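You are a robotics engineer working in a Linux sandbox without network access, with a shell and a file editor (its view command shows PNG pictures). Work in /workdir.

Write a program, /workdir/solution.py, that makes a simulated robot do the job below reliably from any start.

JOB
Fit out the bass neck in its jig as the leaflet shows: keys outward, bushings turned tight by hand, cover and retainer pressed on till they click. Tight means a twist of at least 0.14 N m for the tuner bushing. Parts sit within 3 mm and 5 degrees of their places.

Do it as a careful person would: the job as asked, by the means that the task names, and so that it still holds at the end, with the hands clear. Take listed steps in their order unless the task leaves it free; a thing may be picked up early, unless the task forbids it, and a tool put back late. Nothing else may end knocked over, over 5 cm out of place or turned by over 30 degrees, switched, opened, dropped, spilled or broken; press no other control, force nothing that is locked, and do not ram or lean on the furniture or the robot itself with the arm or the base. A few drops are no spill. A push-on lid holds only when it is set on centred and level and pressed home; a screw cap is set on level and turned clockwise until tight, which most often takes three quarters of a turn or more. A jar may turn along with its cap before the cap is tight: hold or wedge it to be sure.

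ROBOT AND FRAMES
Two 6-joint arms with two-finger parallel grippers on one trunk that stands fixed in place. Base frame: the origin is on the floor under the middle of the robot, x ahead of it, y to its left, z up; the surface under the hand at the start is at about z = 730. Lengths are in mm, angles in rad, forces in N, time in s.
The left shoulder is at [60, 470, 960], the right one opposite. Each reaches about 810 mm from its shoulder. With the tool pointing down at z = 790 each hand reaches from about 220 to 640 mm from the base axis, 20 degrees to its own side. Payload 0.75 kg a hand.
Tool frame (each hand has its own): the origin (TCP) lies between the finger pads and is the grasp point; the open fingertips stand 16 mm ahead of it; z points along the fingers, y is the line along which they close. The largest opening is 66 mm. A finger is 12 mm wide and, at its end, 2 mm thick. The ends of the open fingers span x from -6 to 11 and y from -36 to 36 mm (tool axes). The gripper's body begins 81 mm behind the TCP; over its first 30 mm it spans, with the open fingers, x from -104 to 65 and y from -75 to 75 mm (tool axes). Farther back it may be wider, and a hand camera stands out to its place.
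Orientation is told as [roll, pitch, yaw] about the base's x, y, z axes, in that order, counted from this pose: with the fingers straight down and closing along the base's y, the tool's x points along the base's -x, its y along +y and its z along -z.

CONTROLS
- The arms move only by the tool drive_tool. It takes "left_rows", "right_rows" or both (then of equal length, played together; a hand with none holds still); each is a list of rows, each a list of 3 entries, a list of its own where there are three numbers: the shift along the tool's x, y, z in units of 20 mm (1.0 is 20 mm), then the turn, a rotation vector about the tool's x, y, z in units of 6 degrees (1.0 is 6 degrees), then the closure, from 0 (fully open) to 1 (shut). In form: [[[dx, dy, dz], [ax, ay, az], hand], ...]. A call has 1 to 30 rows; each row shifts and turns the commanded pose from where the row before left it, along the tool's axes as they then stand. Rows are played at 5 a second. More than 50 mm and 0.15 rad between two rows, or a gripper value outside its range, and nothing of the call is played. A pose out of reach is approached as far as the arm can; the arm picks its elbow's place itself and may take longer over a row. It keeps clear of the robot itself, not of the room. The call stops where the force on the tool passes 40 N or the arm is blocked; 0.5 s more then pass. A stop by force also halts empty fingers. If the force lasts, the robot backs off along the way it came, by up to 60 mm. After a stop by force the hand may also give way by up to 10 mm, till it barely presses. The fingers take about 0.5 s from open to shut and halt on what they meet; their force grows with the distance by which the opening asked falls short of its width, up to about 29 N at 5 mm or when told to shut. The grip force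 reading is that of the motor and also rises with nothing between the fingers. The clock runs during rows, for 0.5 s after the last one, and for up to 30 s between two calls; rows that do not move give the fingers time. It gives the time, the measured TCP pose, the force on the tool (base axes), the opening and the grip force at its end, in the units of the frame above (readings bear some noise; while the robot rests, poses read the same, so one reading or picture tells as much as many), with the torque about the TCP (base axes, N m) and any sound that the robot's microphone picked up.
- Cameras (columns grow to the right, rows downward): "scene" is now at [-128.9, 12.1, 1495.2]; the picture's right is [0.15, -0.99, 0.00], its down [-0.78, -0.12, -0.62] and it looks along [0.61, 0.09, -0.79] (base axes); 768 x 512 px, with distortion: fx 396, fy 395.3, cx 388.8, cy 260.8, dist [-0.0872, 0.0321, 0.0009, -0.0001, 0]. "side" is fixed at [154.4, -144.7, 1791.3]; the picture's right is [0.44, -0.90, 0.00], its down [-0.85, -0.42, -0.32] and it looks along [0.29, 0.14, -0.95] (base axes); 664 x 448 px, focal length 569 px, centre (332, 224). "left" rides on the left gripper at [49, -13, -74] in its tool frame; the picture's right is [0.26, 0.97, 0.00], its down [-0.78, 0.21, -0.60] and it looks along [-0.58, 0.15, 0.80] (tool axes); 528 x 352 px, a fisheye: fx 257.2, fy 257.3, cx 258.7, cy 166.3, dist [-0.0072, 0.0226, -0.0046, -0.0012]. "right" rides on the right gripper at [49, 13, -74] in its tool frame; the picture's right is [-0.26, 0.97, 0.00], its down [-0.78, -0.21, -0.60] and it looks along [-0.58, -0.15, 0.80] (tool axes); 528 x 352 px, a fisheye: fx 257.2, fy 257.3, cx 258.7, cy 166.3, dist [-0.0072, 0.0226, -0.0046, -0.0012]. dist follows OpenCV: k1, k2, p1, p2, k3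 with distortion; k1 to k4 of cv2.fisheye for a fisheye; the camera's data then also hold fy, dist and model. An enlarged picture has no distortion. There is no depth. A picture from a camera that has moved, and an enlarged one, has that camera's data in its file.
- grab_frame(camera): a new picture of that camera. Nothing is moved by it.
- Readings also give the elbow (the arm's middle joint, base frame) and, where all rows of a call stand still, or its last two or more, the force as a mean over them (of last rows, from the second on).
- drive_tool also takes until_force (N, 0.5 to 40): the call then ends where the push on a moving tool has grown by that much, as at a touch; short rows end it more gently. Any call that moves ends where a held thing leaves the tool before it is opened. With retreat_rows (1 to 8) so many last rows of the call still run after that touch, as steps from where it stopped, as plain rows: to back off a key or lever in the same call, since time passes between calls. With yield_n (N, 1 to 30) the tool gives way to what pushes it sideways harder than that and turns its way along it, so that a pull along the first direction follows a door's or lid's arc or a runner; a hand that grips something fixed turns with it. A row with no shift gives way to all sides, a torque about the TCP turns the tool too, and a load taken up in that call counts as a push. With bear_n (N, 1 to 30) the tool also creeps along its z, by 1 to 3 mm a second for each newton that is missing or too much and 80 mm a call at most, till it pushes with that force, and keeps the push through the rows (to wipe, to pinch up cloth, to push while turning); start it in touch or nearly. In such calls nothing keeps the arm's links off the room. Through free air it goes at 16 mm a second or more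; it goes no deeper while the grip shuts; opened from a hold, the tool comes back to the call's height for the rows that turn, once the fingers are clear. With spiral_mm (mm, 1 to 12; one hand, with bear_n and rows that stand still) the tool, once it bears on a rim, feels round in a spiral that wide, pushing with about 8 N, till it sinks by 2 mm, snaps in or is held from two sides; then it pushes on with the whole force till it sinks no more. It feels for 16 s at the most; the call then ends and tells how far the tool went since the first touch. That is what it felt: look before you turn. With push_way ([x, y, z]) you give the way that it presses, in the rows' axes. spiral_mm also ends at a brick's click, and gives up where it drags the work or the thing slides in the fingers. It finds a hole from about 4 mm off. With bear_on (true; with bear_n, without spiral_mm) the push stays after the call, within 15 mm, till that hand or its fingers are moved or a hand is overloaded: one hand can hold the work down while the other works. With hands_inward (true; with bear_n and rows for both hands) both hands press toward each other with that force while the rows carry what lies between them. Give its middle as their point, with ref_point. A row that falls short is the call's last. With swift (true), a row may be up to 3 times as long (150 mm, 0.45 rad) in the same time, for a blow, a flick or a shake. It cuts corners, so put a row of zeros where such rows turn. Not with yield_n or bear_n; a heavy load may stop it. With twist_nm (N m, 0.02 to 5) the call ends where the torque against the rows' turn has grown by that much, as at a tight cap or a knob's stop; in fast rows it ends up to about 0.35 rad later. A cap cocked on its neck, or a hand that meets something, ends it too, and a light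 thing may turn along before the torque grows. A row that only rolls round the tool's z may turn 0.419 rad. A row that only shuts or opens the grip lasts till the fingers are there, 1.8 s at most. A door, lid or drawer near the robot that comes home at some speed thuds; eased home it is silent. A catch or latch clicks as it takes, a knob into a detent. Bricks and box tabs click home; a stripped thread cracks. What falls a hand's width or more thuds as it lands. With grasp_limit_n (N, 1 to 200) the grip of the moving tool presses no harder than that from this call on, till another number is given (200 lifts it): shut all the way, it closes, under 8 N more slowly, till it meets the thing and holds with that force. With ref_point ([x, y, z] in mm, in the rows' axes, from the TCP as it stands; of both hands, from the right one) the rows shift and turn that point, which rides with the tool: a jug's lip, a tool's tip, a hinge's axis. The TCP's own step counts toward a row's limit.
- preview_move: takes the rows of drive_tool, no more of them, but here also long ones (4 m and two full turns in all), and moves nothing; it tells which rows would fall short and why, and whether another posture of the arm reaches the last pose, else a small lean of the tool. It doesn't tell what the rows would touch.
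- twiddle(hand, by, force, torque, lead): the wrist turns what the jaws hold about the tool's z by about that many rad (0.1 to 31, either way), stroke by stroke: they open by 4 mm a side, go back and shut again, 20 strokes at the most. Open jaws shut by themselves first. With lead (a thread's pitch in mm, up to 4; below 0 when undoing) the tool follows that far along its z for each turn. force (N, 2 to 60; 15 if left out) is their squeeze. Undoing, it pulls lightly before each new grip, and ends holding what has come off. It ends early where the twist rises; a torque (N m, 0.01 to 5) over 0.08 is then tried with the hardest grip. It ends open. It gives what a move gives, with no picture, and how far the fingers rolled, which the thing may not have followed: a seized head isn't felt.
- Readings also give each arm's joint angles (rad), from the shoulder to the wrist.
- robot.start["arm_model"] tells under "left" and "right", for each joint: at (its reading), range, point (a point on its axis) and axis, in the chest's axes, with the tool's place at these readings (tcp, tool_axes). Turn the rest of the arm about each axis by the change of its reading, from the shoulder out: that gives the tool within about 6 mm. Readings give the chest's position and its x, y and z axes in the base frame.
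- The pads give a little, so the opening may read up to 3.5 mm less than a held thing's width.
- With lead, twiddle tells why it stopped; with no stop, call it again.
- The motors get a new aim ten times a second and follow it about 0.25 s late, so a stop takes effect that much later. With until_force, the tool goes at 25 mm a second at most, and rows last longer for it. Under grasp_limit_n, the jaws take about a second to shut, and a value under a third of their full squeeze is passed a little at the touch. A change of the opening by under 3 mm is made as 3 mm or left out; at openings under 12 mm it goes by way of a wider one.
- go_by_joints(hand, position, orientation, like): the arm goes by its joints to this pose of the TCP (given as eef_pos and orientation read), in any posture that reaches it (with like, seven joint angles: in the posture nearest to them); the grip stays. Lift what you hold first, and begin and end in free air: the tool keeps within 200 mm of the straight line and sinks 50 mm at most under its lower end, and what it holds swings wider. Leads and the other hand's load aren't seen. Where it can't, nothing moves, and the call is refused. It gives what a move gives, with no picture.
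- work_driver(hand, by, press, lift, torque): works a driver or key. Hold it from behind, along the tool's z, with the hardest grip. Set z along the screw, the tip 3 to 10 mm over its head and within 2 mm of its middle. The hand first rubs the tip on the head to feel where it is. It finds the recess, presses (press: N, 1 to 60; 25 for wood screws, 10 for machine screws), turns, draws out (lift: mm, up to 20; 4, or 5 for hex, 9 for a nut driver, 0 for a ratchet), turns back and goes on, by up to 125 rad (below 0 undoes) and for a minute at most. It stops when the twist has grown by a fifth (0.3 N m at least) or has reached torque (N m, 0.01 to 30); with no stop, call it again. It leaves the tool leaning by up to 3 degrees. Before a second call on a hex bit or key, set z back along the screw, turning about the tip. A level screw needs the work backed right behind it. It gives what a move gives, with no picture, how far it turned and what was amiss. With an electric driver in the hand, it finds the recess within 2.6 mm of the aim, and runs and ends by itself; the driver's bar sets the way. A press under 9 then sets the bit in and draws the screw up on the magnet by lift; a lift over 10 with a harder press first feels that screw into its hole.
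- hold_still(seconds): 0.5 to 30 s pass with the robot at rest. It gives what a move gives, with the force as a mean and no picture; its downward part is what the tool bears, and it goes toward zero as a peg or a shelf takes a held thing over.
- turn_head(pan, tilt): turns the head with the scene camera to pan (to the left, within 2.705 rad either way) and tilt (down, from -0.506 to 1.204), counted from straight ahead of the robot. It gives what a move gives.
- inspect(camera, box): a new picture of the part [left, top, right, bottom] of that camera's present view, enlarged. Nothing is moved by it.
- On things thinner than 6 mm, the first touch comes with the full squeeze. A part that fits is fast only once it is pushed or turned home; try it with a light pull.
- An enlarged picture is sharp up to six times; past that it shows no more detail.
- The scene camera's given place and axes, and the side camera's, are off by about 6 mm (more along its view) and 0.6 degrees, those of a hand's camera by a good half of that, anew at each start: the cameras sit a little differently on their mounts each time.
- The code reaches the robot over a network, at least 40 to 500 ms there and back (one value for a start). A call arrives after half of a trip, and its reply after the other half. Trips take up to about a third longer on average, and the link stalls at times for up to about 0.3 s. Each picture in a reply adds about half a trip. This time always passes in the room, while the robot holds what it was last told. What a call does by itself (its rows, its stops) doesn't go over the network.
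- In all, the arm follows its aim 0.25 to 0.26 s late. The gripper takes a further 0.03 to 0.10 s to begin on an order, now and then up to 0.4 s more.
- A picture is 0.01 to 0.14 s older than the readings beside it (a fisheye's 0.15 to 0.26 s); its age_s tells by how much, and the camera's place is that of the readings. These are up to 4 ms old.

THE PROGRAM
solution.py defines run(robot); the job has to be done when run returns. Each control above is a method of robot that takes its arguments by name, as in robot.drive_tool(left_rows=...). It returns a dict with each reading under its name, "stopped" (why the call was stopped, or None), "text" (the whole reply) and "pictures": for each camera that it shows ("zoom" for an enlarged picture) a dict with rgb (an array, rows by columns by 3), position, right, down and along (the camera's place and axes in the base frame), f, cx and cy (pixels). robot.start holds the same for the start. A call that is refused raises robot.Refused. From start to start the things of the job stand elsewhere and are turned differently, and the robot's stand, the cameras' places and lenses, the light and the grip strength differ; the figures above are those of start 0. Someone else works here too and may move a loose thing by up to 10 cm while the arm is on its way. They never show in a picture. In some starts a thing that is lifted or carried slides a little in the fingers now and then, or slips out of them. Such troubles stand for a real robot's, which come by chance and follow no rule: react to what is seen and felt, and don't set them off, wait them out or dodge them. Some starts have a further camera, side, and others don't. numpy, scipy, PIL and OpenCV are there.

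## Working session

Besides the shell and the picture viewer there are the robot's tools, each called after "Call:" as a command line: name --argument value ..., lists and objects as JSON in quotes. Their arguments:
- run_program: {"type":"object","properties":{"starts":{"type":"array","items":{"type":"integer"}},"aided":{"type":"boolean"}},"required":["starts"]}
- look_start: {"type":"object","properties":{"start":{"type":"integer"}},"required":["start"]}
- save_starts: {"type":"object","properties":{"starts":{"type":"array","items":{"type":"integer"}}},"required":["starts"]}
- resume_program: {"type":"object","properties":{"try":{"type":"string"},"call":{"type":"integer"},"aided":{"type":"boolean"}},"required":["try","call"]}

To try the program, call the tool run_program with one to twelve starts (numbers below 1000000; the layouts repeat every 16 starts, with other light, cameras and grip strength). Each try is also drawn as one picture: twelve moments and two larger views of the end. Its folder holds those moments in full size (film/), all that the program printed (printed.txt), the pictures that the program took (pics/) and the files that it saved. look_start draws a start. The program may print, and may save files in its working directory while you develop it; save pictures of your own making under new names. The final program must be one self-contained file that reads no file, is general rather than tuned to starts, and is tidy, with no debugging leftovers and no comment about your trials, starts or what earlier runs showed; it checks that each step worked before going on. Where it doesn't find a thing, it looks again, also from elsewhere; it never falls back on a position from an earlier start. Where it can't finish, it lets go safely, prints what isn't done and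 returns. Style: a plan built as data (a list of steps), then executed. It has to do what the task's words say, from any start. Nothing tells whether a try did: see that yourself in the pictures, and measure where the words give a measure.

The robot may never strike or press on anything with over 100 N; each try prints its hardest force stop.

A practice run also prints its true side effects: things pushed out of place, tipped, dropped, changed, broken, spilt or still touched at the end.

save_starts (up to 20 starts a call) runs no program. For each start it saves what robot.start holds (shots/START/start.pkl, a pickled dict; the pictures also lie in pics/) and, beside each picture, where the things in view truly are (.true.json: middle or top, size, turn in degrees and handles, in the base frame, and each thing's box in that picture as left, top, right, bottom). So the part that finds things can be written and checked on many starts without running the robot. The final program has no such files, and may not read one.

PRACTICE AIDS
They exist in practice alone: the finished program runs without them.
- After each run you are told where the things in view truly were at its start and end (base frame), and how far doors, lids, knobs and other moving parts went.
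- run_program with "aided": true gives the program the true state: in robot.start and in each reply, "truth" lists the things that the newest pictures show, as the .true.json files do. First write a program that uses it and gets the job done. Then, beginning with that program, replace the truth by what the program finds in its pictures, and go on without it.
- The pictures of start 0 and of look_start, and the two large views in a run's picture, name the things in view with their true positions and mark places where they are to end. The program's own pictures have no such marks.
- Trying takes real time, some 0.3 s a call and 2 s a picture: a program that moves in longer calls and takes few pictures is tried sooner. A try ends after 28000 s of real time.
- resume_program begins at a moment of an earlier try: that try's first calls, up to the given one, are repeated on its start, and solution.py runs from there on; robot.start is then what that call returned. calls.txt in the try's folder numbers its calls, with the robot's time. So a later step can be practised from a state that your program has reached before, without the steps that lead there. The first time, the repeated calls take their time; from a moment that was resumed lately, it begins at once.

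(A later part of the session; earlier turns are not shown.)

```bash
cd /workdir && ls && wc -l src/*.py && cat dev/e26.py && cat dev/mk
```

```text
dev
pics
runs
shots
solution.py
src
start0
   122 src/a_geom.py
   142 src/b_shape.py
   175 src/c_view.py
    72 src/d_kin.py
   144 src/e_parts.py
    52 src/f_belief.py
   211 src/g_arm.py
   273 src/h_cell.py
   198 src/i_plan.py
   393 src/j_survey.py
   224 src/k_hands.py
   126 src/l_spanner.py
   237 src/m_job.py
    44 src/n_run.py
  2413 total
def run(robot):
    import traceback
    rb=Proxy(robot); f=Fitter(rb); attempt(f,PLAN[0]); checkpoint(f,'0')
    arm=f.arms['right']; rng=np.random.default_rng(int(abs(arm.base[0,3])*1000)%100000); sh=apply(arm.base,shoulder('right'))
    spots=[(x,y,0) for x in (-8,66) for y in range(-300,-20,10)]
    f.kit  # neck still lies at x=0, so use the strip between neck and jig
    spot=min([np.array((70.,y,0)) for y in range(-140,-39,5)],key=lambda p:abs(length((p-sh)[:2])-590))
    for k in range(3):
        try:
            a,part,goal=f.bring('washer',[at(*spot)]); f.set_down(a,goal); break
        except Trouble as e: print('Could not',e); f.recover(e.lost)
    log=open('trials.txt','w',buffering=1)
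    for n in range(26):
        try:
            part=min(f.parts('washer'),key=lambda p:length(p.T[:3,3]-spot))
            if length(part.T[:3,3]-spot)>40 or not part.sure: 
                part=f.examine('washer',spot)
            tilt=rng.choice([10,22,35,35,-25,-35]); force=rng.choice([4,9,200]); push=rng.choice([4,11]); more=rng.choice([8,20]); off=rng.choice([-2,0,2]); c=part.T[:3,3]*(1,1,0)
            def tool_for(c,yaw): return tool_at(c+0.2*Z+off*np.sign(tilt)*rz(yaw)@X,yaw,tilt*DEG)@at(-TIP[0]-4.6*np.sign(tilt),0,-TIP[2])
            yaws=[y for y in arm.heading(c)+np.arange(0,360,10)*DEG if f.room(shifted(tool_for(c,y),4*Z),44,part,cap=3)>2]
            cost=arm.strain(np.array([tool_for(c,y) for y in yaws])); yaw=yaws[cost.argmin()]
            if cost.min()==np.inf: continue
            pinch=KINDS['washer'].pinches[1]; opening=21.5+more; arm.closure=1-opening/OPENING
            f.travel(arm,shifted(tool_for(c,yaw),24*Z)); f.look(arm,c,part,ON_THE_FLAT); c=part.T[:3,3]*(1,1,0)
            arm.settle(shifted(tool_for(c,yaw),8*Z),1.0,3); f.look(arm,c,part,ON_THE_FLAT); c=part.T[:3,3]*(1,1,0); T=tool_for(c,yaw)
            arm.follow(arm.line(shifted(T,-Z),5),pushing(4))
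            if push>4: arm.follow([arm.joints(shifted(T,-Z))]*2,pushing(push))
            miss=gap(T,arm.tool); F=arm.force[2]; way=rz(yaw)@X*np.sign(tilt)
            arm.grip(0,force); w=arm.width; miss2=gap(T,arm.tool)
            row=[tilt,force,push,more,off,miss[:3]@way,miss[:3]@T[:3,1],miss[2],miss[3:]@way/DEG,F,w,miss2[2],joints_for('right',inv(arm.base)@T)[1]]
            if w>17:
                inside=inv(arm.tool)@part.T; inside[1,3]-=apply(inside,pinch.point)[1]
                part.put(inside,about(apply(inside,pinch.point),inside,(1,.3,.7,.8,4,3)),arm); arm.held,arm.job,arm.taken_at=part,Carry(arm,inv(inside),pinch,None,False,False),arm.tool
                try:
                    arm.move(shifted(arm.tool,22*Z),6); f.check_hold(arm)
                    corner=apply(arm.tool,(TIP[0]+4.6*np.sign(tilt),0,TIP[2])); d=part.T[:3,3]-corner
                    row+=[1,d@way,d[2],angle_between(part.T[:3,2],Z)/DEG,arm.width]
                    arm.move(f.holding_at(arm,at(*spot),2.5),8); f.release(arm,at(*spot),spread(2,.1,.2,3))
                except Trouble as e: row+=[-1,0,0,0,arm.width]; f.recover(part)
            else:
                row+=[0,0,0,0,0]; arm.grip(30); arm.move(shifted(arm.tool,25*Z),9); part.put(part.T,spread(4,.1,.2,3))
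            print(*['%.2f'%v for v in row],file=log)
        except (Trouble,rb.Refused) as e: print('trouble',e); f.recover(None)
        except Exception: print('!! '+traceback.format_exc()[-500:]); break
    print('== done',rb.calls,rb.t)
#!/bin/bash
# mk EXPERIMENT.py : solution.py = sources + harness + experiment
cd /workdir; { for f in src/[a-y]_*.py dev/harness.py "$@"; do cat $f; echo; echo; done; } > solution.py; python -c "import ast;ast.parse(open('/workdir/solution.py').read())"
```

Call:
run_program --starts '[0,1,4,5,6,10,11,12]'

```text
start 0: the program ran to its end; ended at 214 s after 95 calls; force stops 0; side effects: none; picture: runs/053_start0/film.png
truly, at the start (base frame, mm): bass neck middle [394.0, 95.0, 753.0], turned -90.0 degrees; bass tuner middle [655.0, 357.0, 766.0], turned 12.0 degrees; tuner washer middle [466.0, 325.0, 749.0], turned -90.0 degrees; bass tuner middle [715.0, 378.0, 766.0], turned 179.0 degrees; tuner washer middle [466.0, 269.0, 749.0], turned -90.0 degrees; bass tuner middle [640.0, 266.0, 766.0], turned -90.0 degrees; tuner washer middle [466.0, 213.0, 749.0], turned -90.0 degrees; bass tuner middle [640.0, 204.0, 766.0], turned -90.0 degrees; tuner washer middle [466.0, 157.0, 749.0], turned -90.0 degrees; bass tuner middle [734.0, 161.0, 766.0], turned -28.0 degrees; tuner washer middle [466.0, 101.0, 749.0], turned -90.0 degrees; bone nut middle [413.0, -348.0, 744.0], turned -146.0 degrees; tuner bushing middle [484.0, -267.0, 748.0], turned 60.0 degrees; tuner bushing middle [523.0, -368.0, 748.0], turned -17.0 degrees; tuner bushing middle [578.0, -268.0, 748.0], turned 41.0 degrees; tuner bushing middle [605.0, -406.0, 738.0], turned -160.0 degrees
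truly, at the end (base frame, mm): bass neck middle [394.0, 95.0, 753.0], turned -90.0 degrees; bass tuner middle [655.0, 357.0, 766.0], turned 12.0 degrees; tuner washer middle [466.0, 325.0, 749.0], turned -90.0 degrees; bass tuner middle [715.0, 378.0, 766.0], turned 179.0 degrees; tuner washer middle [466.0, 269.0, 749.0], turned -90.0 degrees; bass tuner middle [640.0, 266.0, 766.0], turned -90.0 degrees; tuner washer middle [466.0, 213.0, 749.0], turned -90.0 degrees; bass tuner middle [640.0, 204.0, 766.0], turned -90.0 degrees; tuner washer middle [466.0, 157.0, 749.0], turned -90.0 degrees; bass tuner middle [734.0, 161.0, 766.0], turned -28.0 degrees; tuner washer middle [464.0, -29.0, 741.0], turned -96.0 degrees; bone nut middle [413.0, -348.0, 744.0], turned -146.0 degrees; tuner bushing middle [484.0, -267.0, 748.0], turned 60.0 degrees; tuner bushing middle [523.0, -368.0, 748.0], turned -17.0 degrees; tuner bushing middle [578.0, -268.0, 748.0], turned 41.0 degrees; tuner bushing middle [605.0, -406.0, 738.0], turned -160.0 degrees
!! Traceback (most recent call last):
  File "solution.py", line 2626, in run
    print(*['%.2f'%v for v in row],file=log)
    ~~~~~^^^^^^^^^^^^^^^^^^^^^^^^^^^^^^^^^^^
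  File "solution.py", line 2581, in print
    builtins.print(*a,**k,file=_log[0])
    ~~~~~~~~~~~~~~^^^^^^^^^^^^^^^^^^^^^
TypeError: print() got multiple values for keyword argument 'file'

== done 95 214.1

start 1: the program ran to its end; ended at 182 s after 95 calls; force stops 0; side effects: none; picture: runs/053_start1/film.png
truly, at the start (base frame, mm): bass neck middle [294.0, -5.0, 753.0], turned -90.0 degrees; bass tuner middle [574.0, 339.0, 766.0], turned -36.0 degrees; tuner washer middle [366.0, 225.0, 749.0], turned -90.0 degrees; bass tuner middle [596.0, 223.0, 766.0], turned -116.0 degrees; tuner washer middle [366.0, 169.0, 749.0], turned -90.0 degrees; bass tuner middle [621.0, 137.0, 766.0], turned -9.0 degrees; tuner washer middle [366.0, 113.0, 749.0], turned -90.0 degrees; bass tuner middle [540.0, 104.0, 766.0], turned -90.0 degrees; tuner washer middle [366.0, 57.0, 749.0], turned -90.0 degrees; bass tuner middle [634.0, 60.0, 766.0], turned -80.0 degrees; tuner washer middle [366.0, 1.0, 749.0], turned -90.0 degrees; bone nut middle [302.0, -416.0, 744.0], turned 88.0 degrees; tuner bushing middle [370.0, -412.0, 748.0], turned 178.0 degrees; tuner bushing middle [390.0, -492.0, 748.0], turned -4.0 degrees; tuner bushing middle [445.0, -384.0, 748.0], turned 170.0 degrees; tuner bushing middle [465.0, -479.0, 748.0], turned -123.0 degrees
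truly, at the end (base frame, mm): bass neck middle [294.0, -5.0, 753.0], turned -90.0 degrees; bass tuner middle [574.0, 339.0, 766.0], turned -36.0 degrees; tuner washer middle [366.0, 225.0, 749.0], turned -90.0 degrees; bass tuner middle [596.0, 223.0, 766.0], turned -116.0 degrees; tuner washer middle [366.0, 169.0, 749.0], turned -90.0 degrees; bass tuner middle [621.0, 137.0, 766.0], turned -9.0 degrees; tuner washer middle [366.0, 113.0, 749.0], turned -90.0 degrees; bass tuner middle [540.0, 104.0, 766.0], turned -90.0 degrees; tuner washer middle [366.0, -45.0, 741.0], turned -86.0 degrees; bass tuner middle [634.0, 60.0, 766.0], turned -80.0 degrees; tuner washer middle [366.0, 1.0, 749.0], turned -90.0 degrees; bone nut middle [302.0, -416.0, 744.0], turned 88.0 degrees; tuner bushing middle [370.0, -412.0, 748.0], turned 178.0 degrees; tuner bushing middle [390.0, -492.0, 748.0], turned -4.0 degrees; tuner bushing middle [445.0, -384.0, 748.0], turned 170.0 degrees; tuner bushing middle [465.0, -479.0, 748.0], turned -123.0 degrees
!! Traceback (most recent call last):
  File "solution.py", line 2626, in run
    print(*['%.2f'%v for v in row],file=log)
    ~~~~~^^^^^^^^^^^^^^^^^^^^^^^^^^^^^^^^^^^
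  File "solution.py", line 2581, in print
    builtins.print(*a,**k,file=_log[0])
    ~~~~~~~~~~~~~~^^^^^^^^^^^^^^^^^^^^^
TypeError: print() got multiple values for keyword argument 'file'

== done 95 182.4

start 4: the program ran to its end; ended at 178 s after 95 calls; force stops 0; side effects: none; picture: runs/053_start4/film.png
truly, at the start (base frame, mm): bass neck middle [444.0, 95.0, 753.0], turned -90.0 degrees; bass tuner middle [690.0, 390.0, 766.0], turned -90.0 degrees; tuner washer middle [516.0, 325.0, 749.0], turned -90.0 degrees; bass tuner middle [690.0, 328.0, 766.0], turned -90.0 degrees; tuner washer middle [516.0, 269.0, 749.0], turned -90.0 degrees; bass tuner middle [690.0, 266.0, 766.0], turned -90.0 degrees; tuner washer middle [516.0, 213.0, 749.0], turned -90.0 degrees; bass tuner middle [708.0, 141.0, 766.0], turned 133.0 degrees; tuner washer middle [516.0, 157.0, 749.0], turned -90.0 degrees; bass tuner middle [775.0, 313.0, 766.0], turned -152.0 degrees; tuner washer middle [516.0, 101.0, 749.0], turned -90.0 degrees; bone nut middle [412.0, -385.0, 744.0], turned 50.0 degrees; tuner bushing middle [552.0, -262.0, 748.0], turned 85.0 degrees; tuner bushing middle [575.0, -360.0, 748.0], turned 145.0 degrees; tuner bushing middle [597.0, -297.0, 748.0], turned -90.0 degrees; tuner bushing middle [639.0, -313.0, 748.0], turned 105.0 degrees
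truly, at the end (base frame, mm): bass neck middle [444.0, 95.0, 753.0], turned -90.0 degrees; bass tuner middle [690.0, 390.0, 766.0], turned -90.0 degrees; tuner washer middle [516.0, 325.0, 749.0], turned -90.0 degrees; bass tuner middle [690.0, 328.0, 766.0], turned -90.0 degrees; tuner washer middle [516.0, 269.0, 749.0], turned -90.0 degrees; bass tuner middle [690.0, 266.0, 766.0], turned -90.0 degrees; tuner washer middle [516.0, 213.0, 749.0], turned -90.0 degrees; bass tuner middle [708.0, 141.0, 766.0], turned 133.0 degrees; tuner washer middle [516.0, 157.0, 749.0], turned -90.0 degrees; bass tuner middle [775.0, 313.0, 766.0], turned -152.0 degrees; tuner washer middle [516.0, -43.0, 741.0], turned -94.0 degrees; bone nut middle [412.0, -385.0, 744.0], turned 50.0 degrees; tuner bushing middle [552.0, -262.0, 748.0], turned 85.0 degrees; tuner bushing middle [575.0, -360.0, 748.0], turned 145.0 degrees; tuner bushing middle [597.0, -297.0, 748.0], turned -90.0 degrees; tuner bushing middle [639.0, -313.0, 748.0], turned 105.0 degrees
!! Traceback (most recent call last):
  File "solution.py", line 2626, in run
    print(*['%.2f'%v for v in row],file=log)
    ~~~~~^^^^^^^^^^^^^^^^^^^^^^^^^^^^^^^^^^^
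  File "solution.py", line 2581, in print
    builtins.print(*a,**k,file=_log[0])
    ~~~~~~~~~~~~~~^^^^^^^^^^^^^^^^^^^^^
TypeError: print() got multiple values for keyword argument 'file'

== done 95 177.8

start 5: the program ran to its end; ended at 204 s after 99 calls; force stops 1, the hardest at 40 N; side effects: none; picture: runs/053_start5/film.png
truly, at the start (base frame, mm): bass neck middle [344.0, 45.0, 753.0], turned -90.0 degrees; bass tuner middle [626.0, 381.0, 766.0], turned 45.0 degrees; tuner washer middle [416.0, 275.0, 749.0], turned -90.0 degrees; bass tuner middle [590.0, 278.0, 766.0], turned -90.0 degrees; tuner washer middle [416.0, 219.0, 749.0], turned -90.0 degrees; bass tuner middle [590.0, 216.0, 766.0], turned -90.0 degrees; tuner washer middle [416.0, 163.0, 749.0], turned -90.0 degrees; bass tuner middle [590.0, 154.0, 766.0], turned -90.0 degrees; tuner washer middle [416.0, 107.0, 749.0], turned -90.0 degrees; bass tuner middle [590.0, 92.0, 766.0], turned -90.0 degrees; tuner washer middle [416.0, 51.0, 749.0], turned -90.0 degrees; bone nut middle [358.0, -315.0, 744.0], turned 92.0 degrees; tuner bushing middle [405.0, -327.0, 748.0], turned -4.0 degrees; tuner bushing middle [453.0, -403.0, 748.0], turned -90.0 degrees; tuner bushing middle [504.0, -376.0, 748.0], turned 120.0 degrees; tuner bushing middle [541.0, -403.0, 748.0], turned -90.0 degrees
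truly, at the end (base frame, mm): bass neck middle [344.0, 45.0, 753.0], turned -90.0 degrees; bass tuner middle [626.0, 381.0, 766.0], turned 45.0 degrees; tuner washer middle [416.0, 275.0, 749.0], turned -90.0 degrees; bass tuner middle [590.0, 278.0, 766.0], turned -90.0 degrees; tuner washer middle [416.0, 219.0, 749.0], turned -90.0 degrees; bass tuner middle [590.0, 216.0, 766.0], turned -90.0 degrees; tuner washer middle [416.0, 163.0, 749.0], turned -90.0 degrees; bass tuner middle [590.0, 154.0, 766.0], turned -90.0 degrees; tuner washer middle [416.0, 107.0, 749.0], turned -90.0 degrees; bass tuner middle [590.0, 92.0, 766.0], turned -90.0 degrees; tuner washer middle [416.0, 4.0, 741.0], turned -103.0 degrees; bone nut middle [358.0, -315.0, 744.0], turned 92.0 degrees; tuner bushing middle [405.0, -327.0, 748.0], turned -4.0 degrees; tuner bushing middle [453.0, -403.0, 748.0], turned -90.0 degrees; tuner bushing middle [504.0, -376.0, 748.0], turned 120.0 degrees; tuner bushing middle [541.0, -403.0, 748.0], turned -90.0 degrees
!!   at call 94
!! Traceback (most recent call last):
  File "solution.py", line 2626, in run
    print(*['%.2f'%v for v in row],file=log)
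    ~~~~~^^^^^^^^^^^^^^^^^^^^^^^^^^^^^^^^^^^
  File "solution.py", line 2581, in print
    builtins.print(*a,**k,file=_log[0])
    ~~~~~~~~~~~~~~^^^^^^^^^^^^^^^^^^^^^
TypeError: print() got multiple values for keyword argument 'file'

== done 99 203.5

start 6: the program ran to its end; ended at 182 s after 97 calls; force stops 0; side effects: none; picture: runs/053_start6/film.png
truly, at the start (base frame, mm): bass neck middle [344.0, 145.0, 753.0], turned -90.0 degrees; bass tuner middle [662.0, 459.0, 766.0], turned -70.0 degrees; tuner washer middle [416.0, 375.0, 749.0], turned -90.0 degrees; bass tuner middle [590.0, 378.0, 766.0], turned -90.0 degrees; tuner washer middle [416.0, 319.0, 749.0], turned -90.0 degrees; bass tuner middle [690.0, 297.0, 766.0], turned -140.0 degrees; tuner washer middle [416.0, 263.0, 749.0], turned -90.0 degrees; bass tuner middle [590.0, 254.0, 766.0], turned -90.0 degrees; tuner washer middle [416.0, 207.0, 749.0], turned -90.0 degrees; bass tuner middle [590.0, 192.0, 766.0], turned -90.0 degrees; tuner washer middle [416.0, 151.0, 749.0], turned -90.0 degrees; bone nut middle [582.0, -143.0, 744.0], turned 19.0 degrees; tuner bushing middle [409.0, -247.0, 748.0], turned -90.0 degrees; tuner bushing middle [458.0, -341.0, 748.0], turned 127.0 degrees; tuner bushing middle [497.0, -247.0, 748.0], turned -90.0 degrees; tuner bushing middle [520.0, -351.0, 738.0], turned 88.0 degrees
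truly, at the end (base frame, mm): bass neck middle [344.0, 145.0, 753.0], turned -90.0 degrees; bass tuner middle [662.0, 459.0, 766.0], turned -70.0 degrees; tuner washer middle [416.0, 375.0, 749.0], turned -90.0 degrees; bass tuner middle [590.0, 378.0, 766.0], turned -90.0 degrees; tuner washer middle [416.0, 319.0, 749.0], turned -90.0 degrees; bass tuner middle [690.0, 297.0, 766.0], turned -140.0 degrees; tuner washer middle [416.0, 263.0, 749.0], turned -90.0 degrees; bass tuner middle [590.0, 254.0, 766.0], turned -90.0 degrees; tuner washer middle [416.0, 207.0, 749.0], turned -90.0 degrees; bass tuner middle [590.0, 192.0, 766.0], turned -90.0 degrees; tuner washer middle [416.0, 6.0, 741.0], turned -145.0 degrees; bone nut middle [582.0, -143.0, 744.0], turned 19.0 degrees; tuner bushing middle [409.0, -247.0, 748.0], turned -90.0 degrees; tuner bushing middle [458.0, -341.0, 748.0], turned 127.0 degrees; tuner bushing middle [497.0, -247.0, 748.0], turned -90.0 degrees; tuner bushing middle [520.0, -351.0, 738.0], turned 88.0 degrees
!!   at call 92
!! Traceback (most recent call last):
  File "solution.py", line 2626, in run
    print(*['%.2f'%v for v in row],file=log)
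    ~~~~~^^^^^^^^^^^^^^^^^^^^^^^^^^^^^^^^^^^
  File "solution.py", line 2581, in print
    builtins.print(*a,**k,file=_log[0])
    ~~~~~~~~~~~~~~^^^^^^^^^^^^^^^^^^^^^
TypeError: print() got multiple values for keyword argument 'file'

== done 97 181.9

start 10: the program ran to its end; ended at 200 s after 102 calls; force stops 0; side effects: none; picture: runs/053_start10/film.png
truly, at the start (base frame, mm): bass neck middle [294.0, 95.0, 753.0], turned -90.0 degrees; bass tuner middle [546.0, 362.0, 766.0], turned 173.0 degrees; tuner washer middle [366.0, 325.0, 749.0], turned -90.0 degrees; bass tuner middle [622.0, 368.0, 766.0], turned 3.0 degrees; tuner washer middle [366.0, 269.0, 749.0], turned -90.0 degrees; bass tuner middle [540.0, 266.0, 766.0], turned -90.0 degrees; tuner washer middle [366.0, 213.0, 749.0], turned -90.0 degrees; bass tuner middle [540.0, 204.0, 766.0], turned -90.0 degrees; tuner washer middle [366.0, 157.0, 749.0], turned -90.0 degrees; bass tuner middle [626.0, 178.0, 766.0], turned 173.0 degrees; tuner washer middle [366.0, 101.0, 749.0], turned -90.0 degrees; bone nut middle [366.0, -164.0, 744.0], turned 14.0 degrees; tuner bushing middle [385.0, -323.0, 748.0], turned -72.0 degrees; tuner bushing middle [415.0, -405.0, 738.0], turned 21.0 degrees; tuner bushing middle [445.0, -332.0, 748.0], turned -158.0 degrees; tuner bushing middle [485.0, -402.0, 738.0], turned -1.0 degrees
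truly, at the end (base frame, mm): bass neck middle [294.0, 95.0, 753.0], turned -90.0 degrees; bass tuner middle [546.0, 362.0, 766.0], turned 173.0 degrees; tuner washer middle [366.0, 325.0, 749.0], turned -90.0 degrees; bass tuner middle [622.0, 368.0, 766.0], turned 3.0 degrees; tuner washer middle [366.0, 269.0, 749.0], turned -90.0 degrees; bass tuner middle [540.0, 266.0, 766.0], turned -90.0 degrees; tuner washer middle [366.0, 213.0, 749.0], turned -90.0 degrees; bass tuner middle [540.0, 204.0, 766.0], turned -90.0 degrees; tuner washer middle [366.0, 157.0, 749.0], turned -90.0 degrees; bass tuner middle [626.0, 178.0, 766.0], turned 173.0 degrees; tuner washer middle [364.0, 34.0, 741.0], turned -109.0 degrees; bone nut middle [366.0, -164.0, 744.0], turned 14.0 degrees; tuner bushing middle [385.0, -323.0, 748.0], turned -72.0 degrees; tuner bushing middle [415.0, -405.0, 738.0], turned 21.0 degrees; tuner bushing middle [445.0, -332.0, 748.0], turned -158.0 degrees; tuner bushing middle [485.0, -402.0, 738.0], turned -1.0 degrees
!!   at call 97
!! Traceback (most recent call last):
  File "solution.py", line 2626, in run
    print(*['%.2f'%v for v in row],file=log)
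    ~~~~~^^^^^^^^^^^^^^^^^^^^^^^^^^^^^^^^^^^
  File "solution.py", line 2581, in print
    builtins.print(*a,**k,file=_log[0])
    ~~~~~~~~~~~~~~^^^^^^^^^^^^^^^^^^^^^
TypeError: print() got multiple values for keyword argument 'file'

== done 102 199.8

start 11: the program ran to its end; ended at 180 s after 100 calls; force stops 0; side effects: none; picture: runs/053_start11/film.png
truly, at the start (base frame, mm): bass neck middle [294.0, 145.0, 753.0], turned -90.0 degrees; bass tuner middle [557.0, 470.0, 766.0], turned -3.0 degrees; tuner washer middle [366.0, 375.0, 749.0], turned -90.0 degrees; bass tuner middle [540.0, 378.0, 766.0], turned -90.0 degrees; tuner washer middle [366.0, 319.0, 749.0], turned -90.0 degrees; bass tuner middle [635.0, 376.0, 766.0], turned -38.0 degrees; tuner washer middle [366.0, 263.0, 749.0], turned -90.0 degrees; bass tuner middle [540.0, 254.0, 766.0], turned -90.0 degrees; tuner washer middle [366.0, 207.0, 749.0], turned -90.0 degrees; bass tuner middle [628.0, 269.0, 766.0], turned -66.0 degrees; tuner washer middle [366.0, 151.0, 749.0], turned -90.0 degrees; bone nut middle [236.0, -287.0, 744.0], turned -123.0 degrees; tuner bushing middle [335.0, -232.0, 748.0], turned 17.0 degrees; tuner bushing middle [403.0, -303.0, 748.0], turned -90.0 degrees; tuner bushing middle [447.0, -247.0, 748.0], turned -90.0 degrees; tuner bushing middle [500.0, -297.0, 748.0], turned -36.0 degrees
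truly, at the end (base frame, mm): bass neck middle [294.0, 145.0, 753.0], turned -90.0 degrees; bass tuner middle [557.0, 470.0, 766.0], turned -3.0 degrees; tuner washer middle [366.0, 375.0, 749.0], turned -90.0 degrees; bass tuner middle [540.0, 378.0, 766.0], turned -90.0 degrees; tuner washer middle [366.0, 319.0, 749.0], turned -90.0 degrees; bass tuner middle [635.0, 376.0, 766.0], turned -38.0 degrees; tuner washer middle [366.0, 263.0, 749.0], turned -90.0 degrees; bass tuner middle [540.0, 254.0, 766.0], turned -90.0 degrees; tuner washer middle [366.0, 207.0, 749.0], turned -90.0 degrees; bass tuner middle [628.0, 269.0, 766.0], turned -66.0 degrees; tuner washer middle [365.0, 37.0, 741.0], turned -60.0 degrees; bone nut middle [236.0, -287.0, 744.0], turned -123.0 degrees; tuner bushing middle [335.0, -232.0, 748.0], turned 17.0 degrees; tuner bushing middle [403.0, -303.0, 748.0], turned -90.0 degrees; tuner bushing middle [447.0, -247.0, 748.0], turned -90.0 degrees; tuner bushing middle [500.0, -297.0, 748.0], turned -36.0 degrees
!!   at call 94
!! Traceback (most recent call last):
  File "solution.py", line 2626, in run
    print(*['%.2f'%v for v in row],file=log)
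    ~~~~~^^^^^^^^^^^^^^^^^^^^^^^^^^^^^^^^^^^
  File "solution.py", line 2581, in print
    builtins.print(*a,**k,file=_log[0])
    ~~~~~~~~~~~~~~^^^^^^^^^^^^^^^^^^^^^
TypeError: print() got multiple values for keyword argument 'file'

== done 100 180.4

start 12: the program ran to its end; ended at 186 s after 93 calls; force stops 0; side effects: none; picture: runs/053_start12/film.png
truly, at the start (base frame, mm): bass neck middle [444.0, 45.0, 753.0], turned -90.0 degrees; bass tuner middle [739.0, 383.0, 766.0], turned -2.0 degrees; tuner washer middle [516.0, 275.0, 749.0], turned -90.0 degrees; bass tuner middle [778.0, 257.0, 766.0], turned -18.0 degrees; tuner washer middle [516.0, 219.0, 749.0], turned -90.0 degrees; bass tuner middle [688.0, 261.0, 766.0], turned 157.0 degrees; tuner washer middle [516.0, 163.0, 749.0], turned -90.0 degrees; bass tuner middle [690.0, 154.0, 766.0], turned -90.0 degrees; tuner washer middle [516.0, 107.0, 749.0], turned -90.0 degrees; bass tuner middle [690.0, 92.0, 766.0], turned -90.0 degrees; tuner washer middle [516.0, 51.0, 749.0], turned -90.0 degrees; bone nut middle [421.0, -376.0, 744.0], turned 90.0 degrees; tuner bushing middle [475.0, -333.0, 748.0], turned 141.0 degrees; tuner bushing middle [581.0, -410.0, 748.0], turned -86.0 degrees; tuner bushing middle [597.0, -347.0, 748.0], turned -90.0 degrees; tuner bushing middle [641.0, -403.0, 748.0], turned -90.0 degrees
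truly, at the end (base frame, mm): bass neck middle [444.0, 45.0, 753.0], turned -90.0 degrees; bass tuner middle [739.0, 383.0, 766.0], turned -2.0 degrees; tuner washer middle [516.0, 275.0, 749.0], turned -90.0 degrees; bass tuner middle [778.0, 257.0, 766.0], turned -18.0 degrees; tuner washer middle [516.0, 219.0, 749.0], turned -90.0 degrees; bass tuner middle [688.0, 261.0, 766.0], turned 157.0 degrees; tuner washer middle [516.0, 163.0, 749.0], turned -90.0 degrees; bass tuner middle [690.0, 154.0, 766.0], turned -90.0 degrees; tuner washer middle [516.0, 107.0, 749.0], turned -90.0 degrees; bass tuner middle [690.0, 92.0, 766.0], turned -90.0 degrees; tuner washer middle [514.0, -94.0, 741.0], turned -70.0 degrees; bone nut middle [421.0, -376.0, 744.0], turned 90.0 degrees; tuner bushing middle [475.0, -333.0, 748.0], turned 141.0 degrees; tuner bushing middle [581.0, -410.0, 748.0], turned -86.0 degrees; tuner bushing middle [597.0, -347.0, 748.0], turned -90.0 degrees; tuner bushing middle [641.0, -403.0, 748.0], turned -90.0 degrees
!! Traceback (most recent call last):
  File "solution.py", line 2626, in run
    print(*['%.2f'%v for v in row],file=log)
    ~~~~~^^^^^^^^^^^^^^^^^^^^^^^^^^^^^^^^^^^
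  File "solution.py", line 2581, in print
    builtins.print(*a,**k,file=_log[0])
    ~~~~~~~~~~~~~~^^^^^^^^^^^^^^^^^^^^^
TypeError: print() got multiple values for keyword argument 'file'

== done 93 185.9
```

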